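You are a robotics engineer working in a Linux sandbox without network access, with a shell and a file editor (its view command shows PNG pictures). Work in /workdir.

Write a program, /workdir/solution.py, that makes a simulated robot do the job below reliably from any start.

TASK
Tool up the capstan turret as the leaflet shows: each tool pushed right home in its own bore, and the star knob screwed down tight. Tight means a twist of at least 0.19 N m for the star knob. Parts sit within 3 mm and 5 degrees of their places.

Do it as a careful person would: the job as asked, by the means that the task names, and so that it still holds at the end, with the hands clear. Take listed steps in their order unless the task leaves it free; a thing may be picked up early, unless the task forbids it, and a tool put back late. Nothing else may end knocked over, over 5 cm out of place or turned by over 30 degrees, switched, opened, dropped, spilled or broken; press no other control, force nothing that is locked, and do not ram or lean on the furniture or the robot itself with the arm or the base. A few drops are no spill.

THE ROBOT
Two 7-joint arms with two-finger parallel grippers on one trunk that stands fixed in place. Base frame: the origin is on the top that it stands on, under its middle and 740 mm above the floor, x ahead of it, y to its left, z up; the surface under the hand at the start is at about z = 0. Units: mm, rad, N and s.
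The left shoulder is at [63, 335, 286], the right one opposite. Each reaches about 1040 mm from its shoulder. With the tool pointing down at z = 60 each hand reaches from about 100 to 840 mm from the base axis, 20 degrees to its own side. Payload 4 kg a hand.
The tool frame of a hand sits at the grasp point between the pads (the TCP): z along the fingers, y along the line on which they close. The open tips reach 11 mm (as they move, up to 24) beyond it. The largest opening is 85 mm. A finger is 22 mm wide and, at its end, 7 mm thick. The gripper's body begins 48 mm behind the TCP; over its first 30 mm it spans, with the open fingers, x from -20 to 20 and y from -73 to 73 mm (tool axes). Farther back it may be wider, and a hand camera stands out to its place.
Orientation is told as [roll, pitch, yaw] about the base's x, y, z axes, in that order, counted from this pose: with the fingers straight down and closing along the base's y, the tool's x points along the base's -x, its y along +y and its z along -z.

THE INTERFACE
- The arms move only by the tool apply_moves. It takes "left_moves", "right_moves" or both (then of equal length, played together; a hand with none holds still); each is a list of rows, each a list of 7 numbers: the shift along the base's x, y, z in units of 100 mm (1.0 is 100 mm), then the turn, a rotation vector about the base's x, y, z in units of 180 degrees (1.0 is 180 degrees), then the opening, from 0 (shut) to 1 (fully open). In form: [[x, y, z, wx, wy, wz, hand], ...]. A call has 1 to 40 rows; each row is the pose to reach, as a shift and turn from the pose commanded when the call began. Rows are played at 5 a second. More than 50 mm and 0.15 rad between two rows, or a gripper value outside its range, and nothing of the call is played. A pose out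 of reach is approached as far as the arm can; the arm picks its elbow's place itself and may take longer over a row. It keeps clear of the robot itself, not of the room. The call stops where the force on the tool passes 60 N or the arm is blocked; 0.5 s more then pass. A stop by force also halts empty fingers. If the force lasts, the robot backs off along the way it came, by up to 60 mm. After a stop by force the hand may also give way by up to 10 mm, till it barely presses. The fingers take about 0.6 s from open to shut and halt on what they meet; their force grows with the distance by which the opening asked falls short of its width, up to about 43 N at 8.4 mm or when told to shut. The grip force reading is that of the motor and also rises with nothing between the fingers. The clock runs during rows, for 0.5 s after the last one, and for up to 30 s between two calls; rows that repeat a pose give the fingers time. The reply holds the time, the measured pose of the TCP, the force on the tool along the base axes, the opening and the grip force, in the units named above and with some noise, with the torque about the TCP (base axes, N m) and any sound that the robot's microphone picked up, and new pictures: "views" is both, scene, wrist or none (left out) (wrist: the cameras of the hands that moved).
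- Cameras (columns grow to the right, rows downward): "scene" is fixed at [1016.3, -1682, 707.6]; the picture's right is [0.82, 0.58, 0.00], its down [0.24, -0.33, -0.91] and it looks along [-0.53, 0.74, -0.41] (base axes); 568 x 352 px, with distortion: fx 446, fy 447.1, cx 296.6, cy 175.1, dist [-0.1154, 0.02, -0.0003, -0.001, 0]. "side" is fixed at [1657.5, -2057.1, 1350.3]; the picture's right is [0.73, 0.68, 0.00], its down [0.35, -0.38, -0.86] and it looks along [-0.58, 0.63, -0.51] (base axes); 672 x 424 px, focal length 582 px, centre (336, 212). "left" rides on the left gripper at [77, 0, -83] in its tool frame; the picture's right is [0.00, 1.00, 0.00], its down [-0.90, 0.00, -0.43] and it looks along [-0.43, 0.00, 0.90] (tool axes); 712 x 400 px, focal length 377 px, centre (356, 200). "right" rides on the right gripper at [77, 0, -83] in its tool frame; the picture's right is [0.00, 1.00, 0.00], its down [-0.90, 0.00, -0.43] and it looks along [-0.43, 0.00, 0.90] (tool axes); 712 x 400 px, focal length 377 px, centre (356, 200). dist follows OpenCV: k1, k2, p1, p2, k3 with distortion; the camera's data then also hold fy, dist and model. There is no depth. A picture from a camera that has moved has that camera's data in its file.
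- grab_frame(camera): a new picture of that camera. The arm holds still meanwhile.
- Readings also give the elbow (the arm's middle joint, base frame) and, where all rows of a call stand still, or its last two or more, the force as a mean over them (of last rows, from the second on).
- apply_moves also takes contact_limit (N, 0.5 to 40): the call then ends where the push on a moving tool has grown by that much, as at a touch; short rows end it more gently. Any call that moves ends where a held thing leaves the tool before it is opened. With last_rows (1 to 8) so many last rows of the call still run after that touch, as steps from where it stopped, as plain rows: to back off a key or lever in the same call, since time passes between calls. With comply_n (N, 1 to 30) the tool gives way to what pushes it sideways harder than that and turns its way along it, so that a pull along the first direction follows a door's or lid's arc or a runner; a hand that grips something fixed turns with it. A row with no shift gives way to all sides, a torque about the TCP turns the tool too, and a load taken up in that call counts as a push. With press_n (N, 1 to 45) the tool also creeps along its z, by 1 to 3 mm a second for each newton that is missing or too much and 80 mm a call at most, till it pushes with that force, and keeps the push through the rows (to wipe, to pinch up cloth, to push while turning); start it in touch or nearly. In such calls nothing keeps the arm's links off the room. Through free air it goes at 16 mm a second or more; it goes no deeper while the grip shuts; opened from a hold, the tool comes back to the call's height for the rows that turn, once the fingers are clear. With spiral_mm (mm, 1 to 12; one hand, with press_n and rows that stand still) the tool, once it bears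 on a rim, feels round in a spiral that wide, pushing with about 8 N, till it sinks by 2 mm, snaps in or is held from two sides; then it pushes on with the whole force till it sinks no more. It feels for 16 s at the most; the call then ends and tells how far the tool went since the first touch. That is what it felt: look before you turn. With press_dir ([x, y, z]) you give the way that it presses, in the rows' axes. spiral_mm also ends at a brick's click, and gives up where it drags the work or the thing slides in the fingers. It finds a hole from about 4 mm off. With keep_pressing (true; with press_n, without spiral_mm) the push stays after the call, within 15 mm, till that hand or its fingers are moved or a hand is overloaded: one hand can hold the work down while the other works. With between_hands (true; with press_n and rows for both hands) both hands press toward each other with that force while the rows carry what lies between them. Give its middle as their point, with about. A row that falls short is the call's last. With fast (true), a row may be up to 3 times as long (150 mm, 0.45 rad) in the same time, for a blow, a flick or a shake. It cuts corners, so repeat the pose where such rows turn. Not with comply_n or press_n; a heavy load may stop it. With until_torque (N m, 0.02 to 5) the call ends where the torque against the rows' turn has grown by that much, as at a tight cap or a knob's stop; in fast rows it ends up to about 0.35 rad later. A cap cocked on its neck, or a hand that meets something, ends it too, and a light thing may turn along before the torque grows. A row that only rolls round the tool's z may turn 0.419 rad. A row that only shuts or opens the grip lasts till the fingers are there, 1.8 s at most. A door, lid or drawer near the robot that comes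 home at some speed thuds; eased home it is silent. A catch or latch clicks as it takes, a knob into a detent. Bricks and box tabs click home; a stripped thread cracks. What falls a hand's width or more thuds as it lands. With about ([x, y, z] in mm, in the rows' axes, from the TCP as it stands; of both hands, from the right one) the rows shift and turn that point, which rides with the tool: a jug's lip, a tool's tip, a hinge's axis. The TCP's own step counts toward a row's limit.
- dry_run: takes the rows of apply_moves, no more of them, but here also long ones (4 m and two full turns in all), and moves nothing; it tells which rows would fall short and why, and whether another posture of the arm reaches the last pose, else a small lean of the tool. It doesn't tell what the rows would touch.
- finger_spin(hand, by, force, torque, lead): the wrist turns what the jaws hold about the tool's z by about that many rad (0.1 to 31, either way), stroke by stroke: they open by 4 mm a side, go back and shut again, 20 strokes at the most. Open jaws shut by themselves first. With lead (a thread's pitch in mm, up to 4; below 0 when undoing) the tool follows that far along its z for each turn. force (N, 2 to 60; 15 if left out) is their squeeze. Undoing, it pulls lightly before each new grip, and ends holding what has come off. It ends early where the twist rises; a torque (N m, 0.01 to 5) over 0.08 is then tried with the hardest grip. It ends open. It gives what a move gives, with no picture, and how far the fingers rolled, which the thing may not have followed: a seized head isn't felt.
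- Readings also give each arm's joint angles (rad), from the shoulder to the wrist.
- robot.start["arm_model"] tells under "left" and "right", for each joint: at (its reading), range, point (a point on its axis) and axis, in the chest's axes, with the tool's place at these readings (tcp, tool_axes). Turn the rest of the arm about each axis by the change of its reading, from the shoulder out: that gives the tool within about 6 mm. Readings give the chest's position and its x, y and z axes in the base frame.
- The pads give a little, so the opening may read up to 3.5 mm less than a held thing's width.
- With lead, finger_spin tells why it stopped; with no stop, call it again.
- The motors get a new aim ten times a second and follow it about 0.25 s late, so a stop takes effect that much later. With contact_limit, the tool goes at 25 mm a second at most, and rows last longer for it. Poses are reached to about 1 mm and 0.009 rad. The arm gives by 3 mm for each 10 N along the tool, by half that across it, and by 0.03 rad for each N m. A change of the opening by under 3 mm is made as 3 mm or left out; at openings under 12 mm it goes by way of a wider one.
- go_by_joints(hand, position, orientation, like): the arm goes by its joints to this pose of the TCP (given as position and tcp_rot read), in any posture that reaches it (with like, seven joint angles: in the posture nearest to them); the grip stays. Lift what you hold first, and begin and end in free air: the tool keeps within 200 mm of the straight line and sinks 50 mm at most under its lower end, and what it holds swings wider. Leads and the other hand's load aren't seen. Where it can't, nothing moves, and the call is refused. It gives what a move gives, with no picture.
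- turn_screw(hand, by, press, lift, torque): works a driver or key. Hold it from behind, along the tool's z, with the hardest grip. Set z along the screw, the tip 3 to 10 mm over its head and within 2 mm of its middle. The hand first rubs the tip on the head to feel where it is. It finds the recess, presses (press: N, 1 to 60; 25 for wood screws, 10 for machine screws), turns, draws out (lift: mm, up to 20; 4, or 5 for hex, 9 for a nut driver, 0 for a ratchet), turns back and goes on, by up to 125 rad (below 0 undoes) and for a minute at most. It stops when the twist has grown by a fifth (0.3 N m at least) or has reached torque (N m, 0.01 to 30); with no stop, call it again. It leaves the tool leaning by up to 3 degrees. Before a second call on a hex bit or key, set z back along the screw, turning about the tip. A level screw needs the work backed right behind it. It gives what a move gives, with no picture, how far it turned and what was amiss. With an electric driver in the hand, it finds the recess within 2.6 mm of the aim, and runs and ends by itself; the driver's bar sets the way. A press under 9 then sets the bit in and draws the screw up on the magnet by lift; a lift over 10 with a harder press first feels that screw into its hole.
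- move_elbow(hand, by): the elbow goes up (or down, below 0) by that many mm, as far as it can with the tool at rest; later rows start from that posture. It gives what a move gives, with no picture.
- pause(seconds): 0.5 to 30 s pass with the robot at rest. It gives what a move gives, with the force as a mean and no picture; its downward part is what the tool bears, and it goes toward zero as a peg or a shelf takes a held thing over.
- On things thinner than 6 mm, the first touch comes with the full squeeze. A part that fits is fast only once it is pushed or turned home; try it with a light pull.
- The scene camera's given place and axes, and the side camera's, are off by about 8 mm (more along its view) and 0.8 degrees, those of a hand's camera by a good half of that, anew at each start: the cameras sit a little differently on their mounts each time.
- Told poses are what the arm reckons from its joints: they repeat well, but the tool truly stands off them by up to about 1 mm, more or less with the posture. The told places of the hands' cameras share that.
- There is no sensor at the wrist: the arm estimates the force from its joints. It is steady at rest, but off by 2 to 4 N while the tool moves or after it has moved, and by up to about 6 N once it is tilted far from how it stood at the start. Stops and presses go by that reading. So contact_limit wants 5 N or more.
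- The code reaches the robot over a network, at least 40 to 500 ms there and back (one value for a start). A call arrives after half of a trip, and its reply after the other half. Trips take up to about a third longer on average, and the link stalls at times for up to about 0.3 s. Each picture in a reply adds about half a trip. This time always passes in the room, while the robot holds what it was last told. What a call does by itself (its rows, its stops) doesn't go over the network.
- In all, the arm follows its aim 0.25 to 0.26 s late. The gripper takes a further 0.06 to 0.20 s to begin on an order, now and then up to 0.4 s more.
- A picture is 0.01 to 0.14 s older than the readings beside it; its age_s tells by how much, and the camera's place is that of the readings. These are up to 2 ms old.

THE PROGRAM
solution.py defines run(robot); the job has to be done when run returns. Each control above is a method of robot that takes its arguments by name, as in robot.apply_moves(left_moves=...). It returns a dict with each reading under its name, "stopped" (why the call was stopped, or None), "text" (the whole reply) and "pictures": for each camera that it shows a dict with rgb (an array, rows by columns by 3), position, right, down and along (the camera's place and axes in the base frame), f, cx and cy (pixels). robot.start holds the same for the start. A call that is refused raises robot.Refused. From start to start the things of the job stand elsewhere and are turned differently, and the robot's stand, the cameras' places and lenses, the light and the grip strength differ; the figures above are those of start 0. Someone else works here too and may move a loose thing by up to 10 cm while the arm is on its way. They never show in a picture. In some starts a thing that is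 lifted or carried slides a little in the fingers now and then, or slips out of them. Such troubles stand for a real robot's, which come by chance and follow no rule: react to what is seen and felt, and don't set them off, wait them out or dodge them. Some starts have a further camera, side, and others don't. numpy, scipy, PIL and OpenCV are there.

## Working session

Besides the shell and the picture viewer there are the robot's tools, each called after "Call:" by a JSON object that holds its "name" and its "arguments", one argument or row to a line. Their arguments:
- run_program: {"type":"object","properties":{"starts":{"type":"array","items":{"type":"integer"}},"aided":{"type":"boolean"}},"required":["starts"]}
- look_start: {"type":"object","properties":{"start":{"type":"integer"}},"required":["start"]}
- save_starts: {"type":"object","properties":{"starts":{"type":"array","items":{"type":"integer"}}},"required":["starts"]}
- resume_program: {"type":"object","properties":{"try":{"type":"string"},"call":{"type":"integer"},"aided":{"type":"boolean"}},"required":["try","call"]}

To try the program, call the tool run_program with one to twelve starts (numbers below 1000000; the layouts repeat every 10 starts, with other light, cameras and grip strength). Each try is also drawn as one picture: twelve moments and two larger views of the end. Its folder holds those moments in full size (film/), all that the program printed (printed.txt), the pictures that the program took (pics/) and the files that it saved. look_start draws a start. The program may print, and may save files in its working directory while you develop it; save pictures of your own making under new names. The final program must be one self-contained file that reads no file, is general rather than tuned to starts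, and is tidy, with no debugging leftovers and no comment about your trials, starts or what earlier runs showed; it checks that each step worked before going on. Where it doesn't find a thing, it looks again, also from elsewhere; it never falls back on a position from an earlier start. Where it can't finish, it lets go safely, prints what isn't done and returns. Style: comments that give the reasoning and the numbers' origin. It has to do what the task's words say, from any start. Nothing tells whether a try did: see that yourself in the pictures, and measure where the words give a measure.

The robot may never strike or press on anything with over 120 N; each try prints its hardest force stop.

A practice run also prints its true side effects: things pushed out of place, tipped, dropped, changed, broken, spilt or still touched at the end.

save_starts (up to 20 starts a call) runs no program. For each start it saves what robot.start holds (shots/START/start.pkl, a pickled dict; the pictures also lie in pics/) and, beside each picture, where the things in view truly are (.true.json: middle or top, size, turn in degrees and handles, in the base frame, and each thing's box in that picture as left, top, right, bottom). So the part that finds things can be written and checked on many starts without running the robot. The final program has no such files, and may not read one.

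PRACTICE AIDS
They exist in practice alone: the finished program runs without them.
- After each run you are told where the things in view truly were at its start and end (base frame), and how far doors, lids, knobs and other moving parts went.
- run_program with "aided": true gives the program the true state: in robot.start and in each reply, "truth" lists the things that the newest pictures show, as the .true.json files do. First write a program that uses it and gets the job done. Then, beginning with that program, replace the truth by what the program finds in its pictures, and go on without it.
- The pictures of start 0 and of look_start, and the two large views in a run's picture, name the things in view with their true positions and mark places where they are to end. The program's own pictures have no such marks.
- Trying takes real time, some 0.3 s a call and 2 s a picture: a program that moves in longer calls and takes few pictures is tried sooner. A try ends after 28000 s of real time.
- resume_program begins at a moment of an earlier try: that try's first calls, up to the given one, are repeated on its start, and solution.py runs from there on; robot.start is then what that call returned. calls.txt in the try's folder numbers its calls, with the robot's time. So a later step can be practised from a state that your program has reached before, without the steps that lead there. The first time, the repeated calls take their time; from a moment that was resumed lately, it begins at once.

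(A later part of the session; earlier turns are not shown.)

```bash
cd /workdir && cat src/f_vision.py
```

```text
# --------------------------------------------------------------------- vision
# Each thing is first found roughly by its colours, then fitted by its edges.

RAY_STEPS = (0.6, 1.5, 3, 6, 10, 15, 22, 30, 40, 55, 70)  # where a line of sight is tested for what hides it


def rim(x0, x1, half, z, step):
    """Points round a level rectangle, with the directions of its sides."""
    return polygon(np.array([(x0, -half, z), (x1, -half, z), (x1, half, z), (x0, half, z)]), step)


def polygon(corners, step):
    sides = [segment(a, b, step) for a, b in zip(corners, np.roll(corners, -1, axis=0))]
    return np.concatenate(sides, 1)


def segment(a, b, step):
    n = max(int(np.linalg.norm(b - a) / step), 1)
    return np.stack([a + (b - a) * (np.arange(n)[:, None] + 0.5) / n, np.tile(unit(b - a), (n, 1))])


def leaflet_face(across, up):
    return grid(0, across, up) @ about(Y, -LEAFLET_LEAN).T + LEAFLET_FOOT * Z


def patches(name):
    """What a thing looks like from above: (kind of surface, weight, points in its frame)."""
    ring = heading(np.arange(12) * np.pi / 6)
    if name == TURRET:
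        return [("light", 2, np.vstack([ring * 44, ring[::2] * 20]) + HEX_TOP * Z),
                ("grey", 2, rim(SLIDE[0] + 7, SLIDE[1] - 7, SLIDE[2] - 7, SLIDE[3], 30)[0]),
                ("ground", 2, rim(SLIDE[0] - 16, SLIDE[1] + 16, SLIDE[2] + 16, 12, 30)[0])]
    if name == BOARD:
        x, y = BOARD_HALF
        return [("wood", 1, rim(12 - x, x - 12, y - 12, BOARD_TOP, 40)[0]),
                ("bench", 1, rim(-12 - x, x + 12, y + 12, 3, 40)[0])]
    if name == LEAFLET:
        across, sides = np.linspace(-1, 1, 9) * (LEAFLET_HALF - 14), np.array([-1, 1])
        return [("light", 1, leaflet_face(across, [12, 60])), ("bench", 1, grid(14, across, 0)),
                ("light", 1, leaflet_face(sides * (LEAFLET_HALF - 14), [12, 50, 90])),
                ("ground", 1, leaflet_face(sides * (LEAFLET_HALF + 14), [12, 50, 90]))]
    if name == KNOB:
        return [("dark", 2, np.vstack([ring * 18, ring[::2] * 8]) + KNOB_TOP * Z),
                ("ground", 2, ring * 31 + 19 * Z)]
    if name == OVERTURNED:
        return [("brass", 1, ring * 9 + KNOB_TOP * Z), ("grey", 1.5, ring * 18 + (KNOB_TOP - STAR_FOOT) * Z),
                ("ground", 1.5, ring * 31 + 7 * Z)]
    if name == UPENDED:
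        return [("light", 1, ring * 4 + SHANK_LENGTH * Z), ("grey", 1.5, ring * 15),
                ("ground", 1.5, ring * 33 - 15 * Z)]
    tool = TOOLS[name]
    r, back = tool.radius, np.array([(0, -0.5, 0.87), Z, (0, 0.5, 0.87)])

    def top(places, radius):
        return (grid(places, 0, 0)[:, None] + radius * back).reshape(-1, 3)

    return [(tool.colour, 3, np.vstack([top([6, 9, 12], r), grid(9, [-0.8 * r, 0.8 * r], 0.6 * r)])),
            ("dark" if tool.colour == "white" else "plain", 1, top([19, 23, 27], r)),
            ("light", 2, top([-24, -19, -14], SHANK_R)),
            ("ground", 1, np.vstack([grid([-25, -18], [-14, 14], 0), grid(-37, [-4, 4], 0)])),
            ("ground", 1, grid([5, 12, 27], [-1.2 * r - 3, 1.2 * r + 3], 0))]


def likeness(name, frames, pictures, fallen=False):
    """From 0 to 1, how well the colours agree with the thing at each of these
    frames. What has fallen may have anything round it."""
    if name in UPSETS and upset(name, frames):
        name, frames = UPSETS[name][0], frames @ inverse(UPSETS[name][2])
    elif name in TOOLS:  # its colours are the same however it has rolled
        frames = along(frames[..., :3, 3], frames[..., :3, 0])
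    score = weights = 0
    for kind, weight, local in patches(name):
        if fallen and kind == "ground":
            continue
        points = place(frames, local)
        samples = [picture.sample(kind, points) for picture in pictures]
        looks = sum(shown for _, shown in samples)
        # What no picture shows counts against it, but less than a wrong colour.
        mean = (sum(value * shown for value, shown in samples) + 0.03) / (looks + 0.1)
        score, weights = score + weight * np.log(mean.mean(-1) + 0.02), weights + weight
    return np.exp(score / weights)


def turned_outline(pieces, rims, eye):
    """The contours of pieces turned about the x axis, and their rims at (s, r)."""
    facing, off = np.arctan2(eye[2], eye[1]), np.hypot(eye[1], eye[2])

    def around(angle):
        return np.roll(heading(facing + angle), 1, axis=-1)

    lines = []
    for s0, r0, s1, r1 in pieces:
        graze = np.arccos(np.clip((r0 + (r1 - r0) / (s1 - s0) * (eye[0] - s0)) / off, -1, 1))
        lines += [segment(s0 * X + r0 * side, s1 * X + r1 * side, 2) for side in around([graze, -graze])]
    for s, r in rims:
        angles = np.linspace(-np.pi, np.pi, int(2 * r), endpoint=False)
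        lines.append(np.stack([s * X + r * around(angles), around(angles + np.pi / 2)]))
    return np.concatenate(lines, 1)


def unhidden(lines, pieces, eye):
    """The edge points that these turned pieces don't hide."""
    rays = lines[0] + unit(eye - lines[0]) * np.array(RAY_STEPS)[:, None, None]
    s, radius = np.reshape(pieces, (-1, 2)).T
    inside = np.hypot(rays[..., 1], rays[..., 2]) < np.interp(rays[..., 0], s, radius, 0, 0) - 0.05
    return lines[:, ~inside.any(0)]


def tool_outline(name, eye):
    """The rims at the shank's end and the shoulder show behind their chamfers."""
    tool, end, shoulder = TOOLS[name], 0.7 - SHANK_LENGTH, 0.5
    r, band = tool.radius, tool.radius + BAND_PROUD
    pieces = [(end, SHANK_R, shoulder, SHANK_R), (shoulder, r, BAND[0], r), (BAND[0], band, BAND[1], band),
              (BAND[1], r, tool.body, r), *tool.nose]
    rims = [(end, SHANK_R), (shoulder, r), (BAND[0], band), (BAND[1], band), (tool.body, r)]
    lines = [turned_outline(pieces, rims, eye)]
    for middle in np.outer([-1, 1], WHEEL_OFFSET * Y) if name == KNURLER else []:
        wheel = unhidden(turned_outline([WHEEL], [WHEEL[:2], WHEEL[2:]], eye - middle), [WHEEL], eye - middle)
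        lines.append(wheel + [[middle], [0 * X]])
    return unhidden(np.concatenate(lines, 1), pieces, eye)


def knob_outline(eye):
    """The contour of the star's rounded side, and the rim of the flat face that shows."""
    angles = np.arange(72) * np.pi / 36
    star = (STAR_MEAN - STAR_WAVE * np.cos(6 * angles))[:, None] * heading(angles)

    def tangents(ring):
        return unit(np.roll(ring, -1, axis=0) - np.roll(ring, 1, axis=0))

    # In section the side is half an ellipse; the contour is where the line of sight grazes it.
    sight = eye - star - STAR_MIDDLE * Z
    above, outside = sight[:, 2], (sight * np.cross(tangents(star), Z)).sum(1)
    graze = unit(np.column_stack([np.abs(above), -np.sign(above) * outside]) * STAR_SIDE)
    out, up = ((graze - [1, 0]) * STAR_SIDE).T
    rings = [star + out[:, None] * heading(angles) + np.outer(STAR_MIDDLE + up, Z)]
    if abs(eye[2] - STAR_MIDDLE) > STAR_SIDE[1]:
        rings.append((star * STAR_TOP_SHARE + (KNOB_TOP if eye[2] > KNOB_TOP else STAR_FOOT) * Z)[::2])
    lines = np.concatenate([[ring, tangents(ring)] for ring in rings], 1)
    if eye[2] > 0:
        return lines
    # From below, the hub and its bore show. Rolling the coordinates lays its axis along x.
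    hub, eye = [(0.4, HUB_R, STAR_FOOT, HUB_R)], np.roll(eye, 1)
    lines = [np.roll(lines, 1, -1), turned_outline(hub, [(0.4, HUB_R), (0.3, STUD_R + 0.3)], eye)]
    return np.roll(unhidden(np.concatenate(lines, 1), hub, eye), -1, -1)


def outline(name, eye):
    """Points on the edges of a thing that show from this eye, with the edges'
    directions, all in the thing's frame."""
    if name in TOOLS:
        return tool_outline(name, eye)
    if name == KNOB:
        return knob_outline(eye)
    if name == BOARD:
        return rim(-BOARD_HALF[0], *BOARD_HALF, BOARD_TOP, 10)
    if name == LEAFLET:
        left, left_up, right, right_up = leaflet_face([-LEAFLET_HALF, LEAFLET_HALF], [0, 200])
        sides = (left, left_up), (left, right), (right, right_up)
        return np.concatenate([segment(a, b, 10) for a, b in sides], 1)
    corners = HEX_EDGE[0] / np.cos(np.pi / 6) * heading((np.arange(6) + 0.5) * np.pi / 3) + HEX_EDGE[1] * Z
    lines = np.concatenate([polygon(corners, 3), rim(*SLIDE, 12), rim(*PLATE, 12)], 1)
    return lines[:, in_sight(eye, lines[0], turret_solids(pose()), RAY_STEPS)]


Match = namedtuple("Match", "picture points pixels normals clear")


def drawn(name, frame, picture, keep=None):
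    """The edges of a thing as a picture should show them: points in the thing's
    frame, pixels and normals. keep(picture, points, pixels) tells which of them to use."""
    points, tangents = outline(name, place(inverse(frame), picture.frame()[None, :3, 3])[0])
    pixels = picture.pixels(place(frame, points))
    ahead = picture.pixels(place(frame, points + 0.1 * tangents)) - pixels + 1e-9
    use = keep(picture, points, pixels) if keep else picture.shows(pixels)
    return points[use], pixels[use], unit(ahead[use, ::-1] * [1, -1])


def snap(name, frames, shifts, pictures, count=1, keep=None):
    """Of these frames, each moved by all the shifts, those that lie best on the pictures' edges."""
    scores = np.zeros((len(frames), len(shifts)))
    for score, frame in zip(scores, frames):
        for picture in pictures:
            points, _, normals = (values[::2] for values in drawn(name, frame, picture, keep))
            pixels = picture.pixels(place(frame, points) + shifts[:, None])
            score += picture.edginess(pixels, normals).sum(-1) / max(len(points), 20)
    return [shifted(frames[i], shifts[scores[i].argmax()]) for i in np.argsort(-scores.max(1))[:count]]


def match(name, frame, picture, reach, keep=None):
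    """Pair the edges of a thing with those that the picture has within `reach` mm."""
    points, pixels, normals = drawn(name, frame, picture, keep)
    if not len(points):
        return Match(picture, points, pixels, normals, np.zeros(0))
    scale = picture.camera.f / np.linalg.norm(place(frame, points) - picture.frame()[:3, 3], axis=1).mean()
    offsets, clear = picture.edges(pixels, normals, max(reach * scale, 1.5))
    return Match(picture, points, pixels + offsets[:, None] * normals, normals, clear)


def misses(matches, frame, mount=None):
    """How many pixels each edge point of the thing lies off its partner."""
    return np.concatenate([((m.picture.pixels(place(frame, m.points), mount) - m.pixels) * m.normals).sum(-1)
                           for m in matches])


def solve(errors, weights, start, spread, tolerance):
    """The numbers that make the errors least, held to 0 +- spread. Errors
    beyond the tolerance count less and less."""
    x = start / spread
    for _ in range(3):
        now = errors(x * spread)
        slopes = np.stack([errors((x + step) * spread) - now for step in 1e-3 * np.eye(len(x))]) / 1e-3
        weighted = slopes * weights / (1 + (now / tolerance) ** 2) / 2
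        x = x - np.linalg.solve(weighted @ slopes.T + np.eye(len(x)), weighted @ now + x)
    return x * spread


Fit = namedtuple("Fit", "frame support matches")


def fit(name, frame, pictures, spread, reaches=(4, 3, 2, 1.2, 0.8), keep=None):
    """Move a thing until its edges lie on those of the pictures. spread: how
    far it may be off, along and about its own axes. The support is the share
    of its edges that is found, in the picture that agrees least."""
    x, spread = np.zeros(6), np.maximum(spread, 1e-6)
    for reach in reaches:
        matches = [match(name, nudged(frame, x), picture, reach, keep) for picture in pictures]
        clear = np.concatenate([m.clear for m in matches])
        x = solve(lambda x: misses(matches, nudged(frame, x)), clear, x, spread, max(reach, 0.7))
    frame = nudged(frame, x)
    if len(pictures) > 1:  # the arm stands up to 1 mm off its told pose, differently in each
        support = min(fit(name, frame, [picture], [0.5, 0.5, 0.5, 0, 0, 0], (1.6, 1, 0.7), keep).support
                      for picture in pictures)
    else:
        support = (clear / (1 + (misses(matches, frame) / 1.3) ** 4)).sum() / max(len(clear), 30)
    return Fit(frame, support, matches)


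def guesses(name, pictures, spots, count, apart, fallen=False):
    """The frames, at these spots, at which the colours speak most for the thing."""
    kind, _, local = patches(name)[0]
    offset = local.mean(0) * [1, 1, 0] if name in TOOLS else 0 * Z
    if name not in (BOARD, LEAFLET):  # most spots fail at a glance
        glance = [np.prod(picture.sample(kind, spots + local.mean(0)[2] * Z), 0) for picture in pictures]
        spots = spots[(np.min(glance, 0) if fallen else np.sum(glance, 0)) > 0.35]
    if not len(spots):
        return []
    yaws = {BOARD: np.arange(0, 180, 6), LEAFLET: np.arange(-30, 31, 5),
            KNOB: [0], OVERTURNED: [0], UPENDED: [0]}.get(name, np.arange(0, 360, 8))
    pitches = np.arange(-42, 43, 14) if fallen and name in TOOLS else [0]
    axes = (about(Z, np.radians(yaws))[:, None] @ about(Y, np.radians(pitches))).reshape(-1, 3, 3)

    def rate(spots, axes):
        frames = pose(spots[:, None] - axes @ offset, axes).reshape(-1, 4, 4)
        batches = np.array_split(frames, len(frames) // 5000 + 1)
        return frames, np.concatenate([likeness(name, batch, pictures, fallen) for batch in batches])

    if len(pitches) > 1:  # a few attitudes sort out the spots
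        spots = spots[np.argsort(-rate(spots, axes[3::28])[1].reshape(len(spots), -1).max(1))[:200]]
    (frames, score), best = rate(spots, axes), []
    while len(best) < count and score.max() > 0.3:
        frame = frames[score.argmax()]
        best.append((frame, score.max()))
        alike = (frames[:, :3, 0] @ frame[:3, 0] > 0.5) | (name == BOARD)
        score[alike & (np.linalg.norm(frames[:, :3, 3] - frame[:3, 3], axis=1) < apart)] = 0
    return best


LEVEL = np.array([20, 20, 0, 0, 0, 0.2])  # the spread of a thing that stands on the bench
FREE = np.array([20, 20, 15, 0.03, 0.03, 0.2])


def find_fixture(name, pictures, spots, count=1):
    """The turret, the leaflet or the boards, from overview pictures."""
    found = []
    for frame, _ in guesses(name, pictures, spots, count + 3, 150 if name == BOARD else 25):
        shares = [p.shows(p.pixels(place(frame, patches(name)[0][2]))).mean() for p in pictures]
        showing = [p for p, share in zip(pictures, shares) if share >= 0.5 * max(shares)]
        frame = fit(name, frame, showing, LEVEL, (12, 8, 5, 3, 2)).frame
        score = likeness(name, frame, pictures)
        if name == TURRET:  # all grey, it has the same colours either way round
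            score *= max(fit_turret(frame, picture).support for picture in showing) / 0.8
        found.append((score, frame))
    return [frame for score, frame in sorted(found, key=lambda f: -f[0])[:count] if score > 0.55]


def fit_turret(frame, picture, spread=FREE):
    """The turret in one close picture, from a frame that may be 15 mm off."""
    tries = frame @ pose(grid(np.arange(-15, 16, 3), np.arange(-15, 16, 3), 0))
    starts = [frame, tries[likeness(TURRET, tries, [picture]).argmax()]]
    return max((fit(TURRET, start, [picture], spread, (8, 6, 4, 2, 1, 0.6)) for start in starts),
               key=lambda f: f.support)


def calibrate(camera, pictures, turret):
    """Find the camera's mount and the turret's frame together, from close
    pictures of the turret. Returns that frame and the support of the worst picture."""
    fits = [fit_turret(turret, picture) for picture in pictures]
    matches = [f.matches[0] for f in fits if f.support > 0.5]
    if len(matches) < 3:
        return turret, 0
    # The mount is off by about 5 mm, twice that along the view, and half a degree.
    x, spread = np.r_[np.zeros(6), camera.mount], np.r_[LEVEL + 1e-6, 5, 5, 10, 0.008, 0.008, 0.008]
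    for tolerance in (30, 5, 2, 1):
        clear = np.concatenate([m.clear for m in matches])
        x = solve(lambda x: misses(matches, nudged(turret, x[:6]), x[6:]), clear / 4, x, spread, tolerance)
    camera.mount = x[6:]
    result = fit(TURRET, nudged(turret, x[:6]), [m.picture for m in matches], LEVEL, (1.5, 1))
    return result.frame, result.support


def resting(name, spots, boards):
    """The frames' origins of a part that lies above these spots, on the bench or on a board."""
    floor = np.zeros(len(spots))
    for board in boards:
        floor[(np.abs(place(inverse(board), spots)[:, :2]) < BOARD_HALF).all(1)] = BOARD_TOP
    return spots * [1, 1, 0] + np.outer(floor + (TOOLS[name].radius if name in TOOLS else 0), Z)


def attitudes(name, frame, closely):
    """Ways in which a loose part may lie about this frame. A tool may lean on a
    board's edge. The knob stands, or leans on its star by 0.63 rad or on something else."""
    centre = pose(middle(name, pose()))
    if name in TOOLS:
        if upset(name, frame):
            return frame[None]
        pitches = np.radians([-14, -7, 0, 7, 14] if closely else [0])
        turns = about(Z, np.radians(np.arange(-12, 13, 3)))[:, None] @ about(Y, pitches)
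        return along(frame[:3, 3], frame[:3, 0]) @ centre @ pose(axes=turns.reshape(-1, 3, 3)) @ inverse(centre)
    ring = heading(np.arange(12) * np.pi / 6)
    tilts = turn(np.vstack([0 * X, 0.63 * ring, *[0.3 * ring[::2]] * closely]))
    turns = tilts[:, None] @ about(Z, np.radians(np.arange(0, 60, 12))) @ about(X, np.pi * upset(name, frame))
    return pose(middle(name, frame), turns.reshape(-1, 3, 3)) @ inverse(centre)


def fit_part(name, frame, pictures, closely=False, keep=None):
    """A loose part near this frame: (score from 0 to 1, frame). Only pictures from two
    sides tell its height and its lean closely. With `keep`, it may lie on the turret."""
    steps = np.arange(-6, 6.1, 1.5)
    shifts = grid(steps, steps, np.arange(-6, 7, 2) if closely else 0)
    starts = snap(name, attitudes(name, frame, closely), shifts, pictures, 3)
    if name == KNURLER:
        rolls = pose(axes=about(X, np.radians(np.arange(0, 180, 8))))
        starts = [snap(name, start @ rolls, np.zeros((1, 3)), pictures)[0] for start in starts]
    spread = [5, 5, 5, 0.1, 0.1, 0.2] if name == KNOB else [5, 5, 4, 0.2 * (name == KNURLER), 0.1, 0.1]
    fits = [fit(name, start, pictures, spread, (2, 1.5, 1, 0.7), keep and keep(start)) for start in starts]
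    return best_of((f.support * likeness(name, f.frame, pictures, bool(keep)), f.frame) for f in fits)


def best_of(found):
    return max(found, key=lambda score_and_frame: score_and_frame[0], default=(0, None))


def part_guesses(name, pictures, spots, *arguments):
    frames = [frame for frame, _ in guesses(name, pictures, spots, *arguments)]
    if name in UPSETS:
        looks, higher, turned = UPSETS[name]
        frames += [frame @ turned for frame, _ in guesses(looks, pictures, spots + higher * Z, *arguments)]
    return frames


def find_part(name, picture, spots, boards):
    """A part that lies flat above one of the spots, in one picture: (score from 0 to 1, frame)."""
    # At a board's edge it may lie on the board or beside it.
    spots = spots[picture.shows(picture.pixels(spots + 20 * Z))]
    asides = np.array([X, -X, Y, -Y]) * 16
    spots = np.unique(np.vstack([resting(name, spots + aside, boards) - aside for aside in asides]), axis=0)
    return best_of(fit_part(name, frame, [picture]) for frame in part_guesses(name, [picture], spots, 3, 20))


def find_fallen(name, pictures, spots, keep):
    """A part that may lean, or lie at any height, from two pictures: (score from 0 to 1, frame)."""
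    rough = part_guesses(name, pictures, spots - middle(name, pose()) * Z, 4, 12, True)
    return best_of(fit_part(name, frame, pictures, True, keep) for frame in rough)
```

```bash
cd /workdir && cat src/g_scout.py
```

```text
# -------------------------------------------------------------------- looking

# The part of the bench that the right hand reaches: from x, to x, from y, to y.
REACH = (-20, 520, -1170, 230)
# Loose things on a board stand up to 53 mm high, and may not be where they were.
CLUTTER_TOP = 55.0
CLUTTER = Box(pose(), (-2000, -2000, 0), (2000, 2000, CLUTTER_TOP))
SEEN, SURE = 0.3, 0.42  # scores of a part that may be there, and of one that is


def bench_spots(step, x_from=REACH[0]):
    return grid(np.arange(x_from, REACH[1], step), np.arange(*REACH[2:], step), 0)


def settled(name, frame, boards):
    """A part that is measured to lie nearly flat on the bench or a board does so exactly."""
    if name == KNOB and upset(name, frame):
        return settled(name, frame @ FLIP, boards) @ FLIP
    rest = resting(name, frame[None, :3, 3], boards)[0]
    rest[2] = min(rest[2] + np.array([-BOARD_TOP, 0, BOARD_TOP]), key=lambda z: abs(z - frame[2, 3]))
    axis = frame[:3, 0 if name in TOOLS else 2]
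    spin = np.cross(axis, unit(axis * [1, 1, 0]) if name in TOOLS else Z)
    if np.linalg.norm(spin) < 0.022 and abs(rest[2] - frame[2, 3]) < 1.6:
        return pose(rest, turn(spin) @ frame[:3, :3])
    return frame


class Scout:
    """Looks with the right hand's camera and keeps what is known of the bench."""

    def __init__(self, robot, arm, other):
        self.robot, self.arm, self.other = robot, arm, other
        self.camera = Camera(robot.start["pictures"][arm.side])
        self.turret, self.leaflets, self.boards = None, [], []
        self.loose, self.mounted = {}, {}  # frames in the base frame, and in the turret's
        self.last_seen, self.overview, self.turret_sure = {}, [], True
        self.lookouts, self.brink = lookouts(), None

    def screens(self):
        """What stands high enough to hide a part from above."""
        return [self.arm.column, self.other.column, *TRUNK[:3], *map(leaflet_solid, self.leaflets)]

    def solids(self, without=()):
        solids = [BENCH, *TRUNK, *self.other.solids(), *map(leaflet_solid, self.leaflets)]
        solids += [Box(board, (*np.negative(BOARD_HALF), 0), (*BOARD_HALF, BOARD_TOP)) for board in self.boards]
        frames = dict(self.loose)
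        if self.turret is not None and TURRET not in without:
            solids += turret_solids(self.turret)
            frames |= {name: self.turret @ frame for name, frame in self.mounted.items()}
        return solids + [solid for name, frame in frames.items() if name not in without
                         for solid in part_solids(name, frame)]

    def mounted_solids(self, but=None):
        """The parts on the turret, but for one that is at this point."""
        frames = {name: self.turret @ frame for name, frame in self.mounted.items()}
        return [solid for name, frame in frames.items() for solid in part_solids(name, frame)
                if but is None or np.linalg.norm(middle(name, frame) - but) > 33]

    def shoot(self):
        data = self.robot.grab_frame(camera=self.arm.side)["pictures"][self.arm.side]
        return Picture(data, self.camera, self.screens())

    def go(self, hands, costs):
        """Bring the open hand to the best of these poses that it can get to."""
        solids, balls = self.solids() + [CLUTTER], hand_balls(OPEN)
        cost, q = self.arm.rate(hands[:, None], solids, balls, 20)
        cost += costs + 0.25 * np.abs(q - self.arm.joints) @ [1, 1, 1, 1, 1, 1, 0.4]
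        for i in np.argsort(cost)[:25]:
            if np.isfinite(cost[i]) and self.arm.travel(q[i], hands[i], solids, balls):
                return i
        raise Trouble("the hand finds no place to look from")

    def sweep(self, cells, want, most):
        """Yield pictures from above, each of as many wanted cells as can be."""
        eyes = self.lookouts @ LENS
        local = place(inverse(eyes), cells)
        seen = self.camera.shows(self.camera.pixels(local), 30) & (np.linalg.norm(local, axis=-1) < 600)
        seen &= in_sight(eyes[:, None, :3, 3], cells, self.screens())
        seen[~np.isfinite(self.arm.model.postures(self.lookouts)[1].min(1))] = False
        for _ in range(most):
            gain = seen @ want
            i = self.go(self.lookouts, -8 * gain / gain.max())
            want = np.where(seen[i], want / 20, want)
            seen[i] = False
            yield self.shoot()

    def view(self, target, distance, earlier=(), side=0 * Z, turned=False):
        """A close picture, from another side than the earlier ones. A steep one
        is best, for the bench glares at a slant."""
        hands = vantages(self.camera, target, distance)
        eyes = (hands @ LENS)[:, :3, 3]
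        sides, others = unit(eyes - target), self.screens()
        if not turned and self.turret is not None:
            others += turret_solids(self.turret) + self.mounted_solids(target)
        costs = 6 * np.abs(sides[:, 2] - 0.9) - 3 * sides @ side
        for offset in np.vstack([0 * Z, 30 * heading(np.arange(4) * np.pi / 2)]):
            costs += 3 * ~in_sight(eyes, target + offset + 20 * Z * turned, others)
        for picture in earlier:
            apart = np.linalg.norm(sides - unit(picture.told[:3, 3] - target), axis=1)
            costs += 6 * np.clip(1 - apart / 0.75, 0, 1)
            if turned:  # the mount shows only between pictures with the hand turned
                costs += 4 * np.clip(hands[:, :3, 1] @ picture.told[:3, 0], 0, 1)
        try:
            self.go(hands, costs)
        except Trouble:
            if distance > 400:
                raise
            return self.view(target, distance + 70, earlier, side, turned)
        return self.shoot()

    def survey(self):
        """Find the turret and all that lies about, and calibrate the camera."""
        cells = bench_spots(42, -80) + 20 * Z
        for count, picture in enumerate(self.sweep(cells, np.ones(len(cells)), 20), 1):
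            self.overview.append(picture)
            if count >= 9 and self._find_turret():
                break
        else:
            raise Trouble("the turret is not to be found")
        self.boards = find_fixture(BOARD, self.overview, bench_spots(14, 100), 2)
        self._find_leaflet()
        for picture in self.overview:
            picture.screen(self.screens())
        green = bench_spots(10)[self.bare(bench_spots(10))]
        self.brink = np.percentile(green[:, 0], 99), np.percentile(green[:, 1], 1)
        best = dict.fromkeys([*TOOLS, KNOB], SURE)
        for name in best:
            for picture in self.overview:
                score, frame = find_part(name, picture, self.spots(name), self.boards)
                if score > best[name]:
                    best[name], self.loose[name] = score, frame

    def _find_leaflet(self):
        spots = grid(np.arange(-120, 140, 10), np.arange(-1100, -100, 12), 0)
        self.leaflets = find_fixture(LEAFLET, self.overview, spots)

    def _find_turret(self):
        self._find_leaflet()
        for frame in find_fixture(TURRET, self.overview, bench_spots(10, 60)):
            self.turret, close = frame, []
            for _ in range(5):
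                close.append(self.view(frame[:3, 3] + 70 * Z, 220, close, turned=True))
            self.turret, support = calibrate(self.camera, close, frame)
            self.overview += close
            if support > 0.55:
                return True
        self.turret = None
        return False

    def spots(self, name, around=None, radius=135, wrong=()):
        """Where a loose part may lie: not in the turret, nor where another part lies."""
        spots = bench_spots(4)
        if around is not None:
            spots = spots[np.linalg.norm((spots - around)[:, :2], axis=1) < radius]
        taken = turret_solids(self.turret) + [Rod(at - 50 * Z, at + 50 * Z, 15) for at in wrong]
        if name == KNOB:  # any dark body passes for it at a glance
            taken += [solid for other, frame in self.loose.items() if other != KNOB
                      for solid in part_solids(other, frame)[:2]]
        return spots[np.min([solid.distance(spots + 22 * Z) for solid in taken], 0) > 3]

    def room(self, name, around):
        """Where the middle of a fallen part may be: up to the turret's top, and in nothing else."""
        steps = np.arange(-130, 131, 4)
        spots = grid(steps, steps, np.arange(8, 120, 4)) + around * [1, 1, 0]
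        over = np.min([solid.distance(spots * [1, 1, 0]) for solid in turret_solids(self.turret)], 0) < 25
        spots = spots[over | (spots[:, 2] < 50)]
        return spots[np.min([solid.distance(spots) for solid in self.solids([name])], 0) > 4]

    def search(self, name, around, wrong):
        """Look all over the bench for a part, first about where it last was. Returns the likeliest place."""
        cells = bench_spots(42) + 20 * Z
        want = np.ones(len(cells))
        if around is not None:
            want += 30 * np.exp(-(np.linalg.norm(cells - around, axis=1) / 130) ** 2)
        best = 0, None
        for picture in self.sweep(cells, want, 14):
            best = best_of([best, find_part(name, picture, self.spots(name, wrong=wrong), self.boards)])
            if best[0] > SURE + 0.05:
                break
        if best[0] < SEEN / 2:
            raise Trouble(f"the {name} is not to be found")
        return middle(name, best[1])

    def notice(self, picture, around, without):
        """Keep track of the other loose parts that a close picture shows."""
        for name in [*TOOLS, KNOB]:
            if name != without and name not in self.mounted:
                score, frame = find_part(name, picture, self.spots(name, around), self.boards)
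                known = self.loose.get(name)
                if score > SURE + 0.05 and (known is None or np.linalg.norm(
                        middle(name, frame) - middle(name, known)) > 6):
                    self.loose[name] = frame

    def study(self, name, around):
        """A part near this point, from two close pictures that agree on it. None if they don't show it."""
        taken = []
        for count in range(1, 6):
            # The knurler's wheels show how it has rolled, but only from the front.
            known = self.loose.get(name)
            side = known[:3, 0] if name == KNURLER and known is not None else 0 * Z
            taken.append(self.view(around, 270 if known is None else 190, taken[-2:], side))
            self.notice(taken[-1], around, name)
            found = find_part(name, taken[-1], self.spots(name, around), self.boards)
            if count > 1:
                both = fit_part(name, found[1], taken[-2:], closely=True) if found[0] > SEEN - 0.05 else found
                if both[0] <= SURE:
                    both = find_fallen(name, taken[-2:], self.room(name, around), self.past_turret)
                if both[0] > SURE:
                    return both[1]
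                found = best_of([found, both])
            # It takes two pictures of one place to see a part that doesn't lie flat.
            if found[0] > (SEEN if count > 1 else SURE):
                self.loose[name], around = found[1], middle(name, found[1])
            elif count > 2:
                break
        return None

    def locate(self, name):
        """Find out just how a loose part lies: where it was last seen, else anywhere."""
        around, wrong = self.last_seen.pop(name, None), []
        if name in self.loose:
            around = middle(name, self.loose[name])
        elif around is not None:  # it has fallen from there
            around[2] = np.interp(np.linalg.norm((around - self.turret[:3, 3])[:2]), [70, 140], [HEX_TOP, 25])
        for count in range(5):
            if count == 2:  # a search finds only what lies flat
                around = self.turret[:3, 3] + HEX_TOP * Z
            elif count or around is None:
                around = self.search(name, around, wrong[1:])
            frame = self.study(name, around)
            if frame is not None:
                self.loose[name] = settled(name, frame, self.boards)
                return
            self.loose.pop(name, None)
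            wrong.append(around)
        raise Trouble(f"the {name} can't be made out")

    def caught(self, name):
        """Whether a part taken for loose sits in its bore or on the stud. It then counts as mounted."""
        frame = inverse(self.turret) @ self.loose[name]
        if name == KNOB:
            there = np.linalg.norm(frame[:2, 3]) < 2.5 and frame[2, 3] > HEX_TOP - 3 and frame[2, 2] > 0.995
        else:
            end = place(inverse(seat(pose(), name)) @ frame, -SHANK_LENGTH * X[None])[0]
            there = -SHANK_LENGTH - 3 < end[0] < 0 and np.linalg.norm(end[1:]) < 4
        if there:
            self.mounted[name] = frame
            del self.loose[name]
        return there

    def refit_turret(self):
        """Find the turret anew after it has moved: near its last place, else anywhere."""
        cells, steps = bench_spots(42) + 20 * Z, np.arange(-39, 40, 3)
        for _ in range(3):
            known, close = self.turret, []
            for _ in range(3):
                close.append(self.view(known[:3, 3] + 70 * Z, 250, close, turned=True))
                turns = known @ pose(axes=about(Z, np.radians(np.arange(-24, 25, 2))))
                start = snap(TURRET, turns, grid(steps, steps, 0), close[-2:])[0]
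                self.turret = fit(TURRET, start, close[-2:], LEVEL).frame
                if len(close) > 1 and self.align(close[-2:], 0.55):
                    self.turret_sure = True
                    return close[-2:]
            want = 1 + 30 * np.exp(-(np.linalg.norm(cells - known[:3, 3], axis=1) / 150) ** 2)
            found = find_fixture(TURRET, list(self.sweep(cells, want, 5)), bench_spots(10, 60))
            self.turret = found[0] if found else known
        raise Trouble("the turret can't be made out")

    def peril(self, points):
        """How bad it is to lose a part over these points. Near the bench's front edge and right
        end it may roll off; next to tall things the fingers may not get at it."""
        inland = np.minimum(self.brink[0] - points[..., 0], points[..., 1] - self.brink[1])
        low = points * [1, 1, 0] + 20 * Z
        room = np.min([solid.distance(low) for solid in self.screens() + turret_solids(self.turret)], 0)
        return 150 * np.clip(1 - inland / 160, 0, 9) ** 2 + 80 * np.clip(1 - room / 70, 0, 1)

    def bare(self, points):
        """Whether the overview shows the green of the bench at these points."""
        samples = [picture.sample("bench", points) for picture in self.overview]
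        return np.max([value * shown for value, shown in samples], 0) > 0.5

    def free_spots(self, name, near, keep_off):
        """Where a part can be laid down, with costs: clear of all else, at a distance that
        suits the arm, not far from `near`, and flat all round in case it rolls."""
        spots = bench_spots(25, 55)
        reach = np.linalg.norm((spots - self.arm.model.shoulder)[:, :2], axis=1)
        spots = resting(name, spots[(reach > 270) & (reach < 650)], self.boards)
        others = self.solids([name])[1:] + [Rod(at - 50 * Z, at + 200 * Z, 130) for at in keep_off]
        gap = np.min([solid.distance(spots * [1, 1, 0] + 30 * Z) for solid in others
                      if solid.centre[2] > BOARD_TOP], 0)
        costs, ring = np.full(len(spots), np.inf), heading(np.arange(12) * np.pi / 6)
        for radius, cost in ((45, 4), (65, 2), (90, 0)):
            around = spots[:, None] + radius * np.vstack([ring / 2, ring])
            floor = resting(KNOB, around.reshape(-1, 3), self.boards).reshape(around.shape)
            costs[(floor[..., 2] > 0).all(1) & (gap > radius + 20)] = cost + 5  # the boards have ribs
            costs[((floor[..., 2] == 0) & self.bare(floor)).all(1) & (gap > radius + 20)] = cost
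        costs = costs * (0.3 if name == KNOB else 1) + np.linalg.norm(spots - near, axis=1) / 200
        best = np.argsort(costs)[:min(np.isfinite(costs).sum(), 60):2]
        return spots[best], costs[best]

    def held_part(self, name, grasp, picture):
        """Where a part sits in the hand. It may have slid in the plane of the pads."""
        hand, half = self.arm.pose, width_of(name) / 2

        def keep(_, points, pixels):  # the pads hide its flanks, and what lies behind them
            x, y, _ = place(grasp, points).T
            inside = ((pixels > 4) & (pixels < self.camera.size - 4)).all(-1)
            return inside & ((x > 13) | (np.abs(y) < half - 5))

        pads = pose((finger_tip(2 * half) - 10) * Z)
        tips = pads @ pose(axes=about(Y, np.radians(np.arange(-20, 21, 2.5)))) @ inverse(pads)
        steps = np.arange(-9, 9.1, 1.5)
        slides = grid(steps, 0, steps) @ hand[:3, :3].T
        starts = [hand @ grasp, *snap(name, hand @ tips @ grasp, slides, [picture], 2, keep)]
        spread = [3, 3, 3, 0.05, 0.05, 0.05] if name == KNOB else [3, 1, 3, 0.1 * (name == KNURLER), 0.05, 0.02]
        fits = [fit(name, start, [picture], spread, (1.5, 1, 0.6, 0.4), keep) for start in starts]
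        best = fits[np.argmax([f.support for f in fits] + np.array([0.03, 0, 0]))]
        return Fit(inverse(hand) @ best.frame, best.support, best.matches)

    def turret_in(self, picture, held=None, grasp=None):
        """The turret near its known frame, past the tools in it and what the hand holds."""
        hiding = self.mounted_solids()
        if held:
            hiding += part_solids(held, self.arm.pose @ grasp)

        def keep(_, points, pixels):
            free = in_sight(picture.frame()[:3, 3], place(self.turret, points), hiding, np.arange(4, 200, 6))
            above_held = pixels[:, 1] < 0.58 * self.camera.size[1]
            return free & picture.shows(pixels) & (above_held | (held is None))

        return fit(TURRET, self.turret, [picture], [3, 3, 0.7, 0, 0, 0.03], (4, 2, 1, 0.6), keep)

    def align(self, pictures, least):
        """Whether all these pictures show the turret with this support. The arm stands a mm or so
        off its told pose, differently in each; each is therefore moved to agree with their mean."""
        fits = [self.turret_in(picture) for picture in pictures]
        if min(f.support for f in fits) < least:
            return False
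        shift, spin = np.mean([difference(self.turret, f.frame) for f in fits], 0)
        self.turret = pose(self.turret[:3, 3] + shift * [1, 1, 0], about(Z, spin[2]) @ self.turret[:3, :3])
        for picture, found in zip(pictures, fits):
            picture.told = self.turret @ inverse(found.frame) @ picture.told
        return True

    def mounted_part(self, name, pictures):
        """A part at or near its place on the turret: (score from 0 to 1, its frame in the turret's)."""
        if name == KNOB:
            starts = self.turret @ pose(HEX_TOP * Z, about(Z, np.radians(np.arange(0, 60, 4))))
            shifts, spread = grid(0, 0, np.arange(0, 13)), [1, 1, 3, 0.01, 0.01, 0.1]
        else:
            rolls = np.radians(np.arange(0, 180, 6) if name == KNURLER else [0])
            starts = seat(self.turret, name) @ pose(axes=about(X, rolls))
            shifts = np.outer(np.arange(0, SHANK_LENGTH), starts[0, :3, 0])
            spread = [3, 0.7, 0.7, 0.1 * (name == KNURLER), 0.01, 0.01]
        start = snap(name, starts, shifts, pictures)[0]
        found = fit(name, start, pictures, spread, (1.5, 1, 0.7), self.past_turret(start))
        return found.support, inverse(self.turret) @ found.frame

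    def past_turret(self, frame):
        """Tells which edges of a part at this frame aren't hidden by the turret or the other parts on it."""
        hiding = turret_solids(self.turret) + self.mounted_solids(but=frame[:3, 3])

        def keep(picture, points, pixels):
            free = in_sight(picture.frame()[:3, 3], place(frame, points), hiding, RAY_STEPS)
            return free & picture.shows(pixels)

        return keep
```

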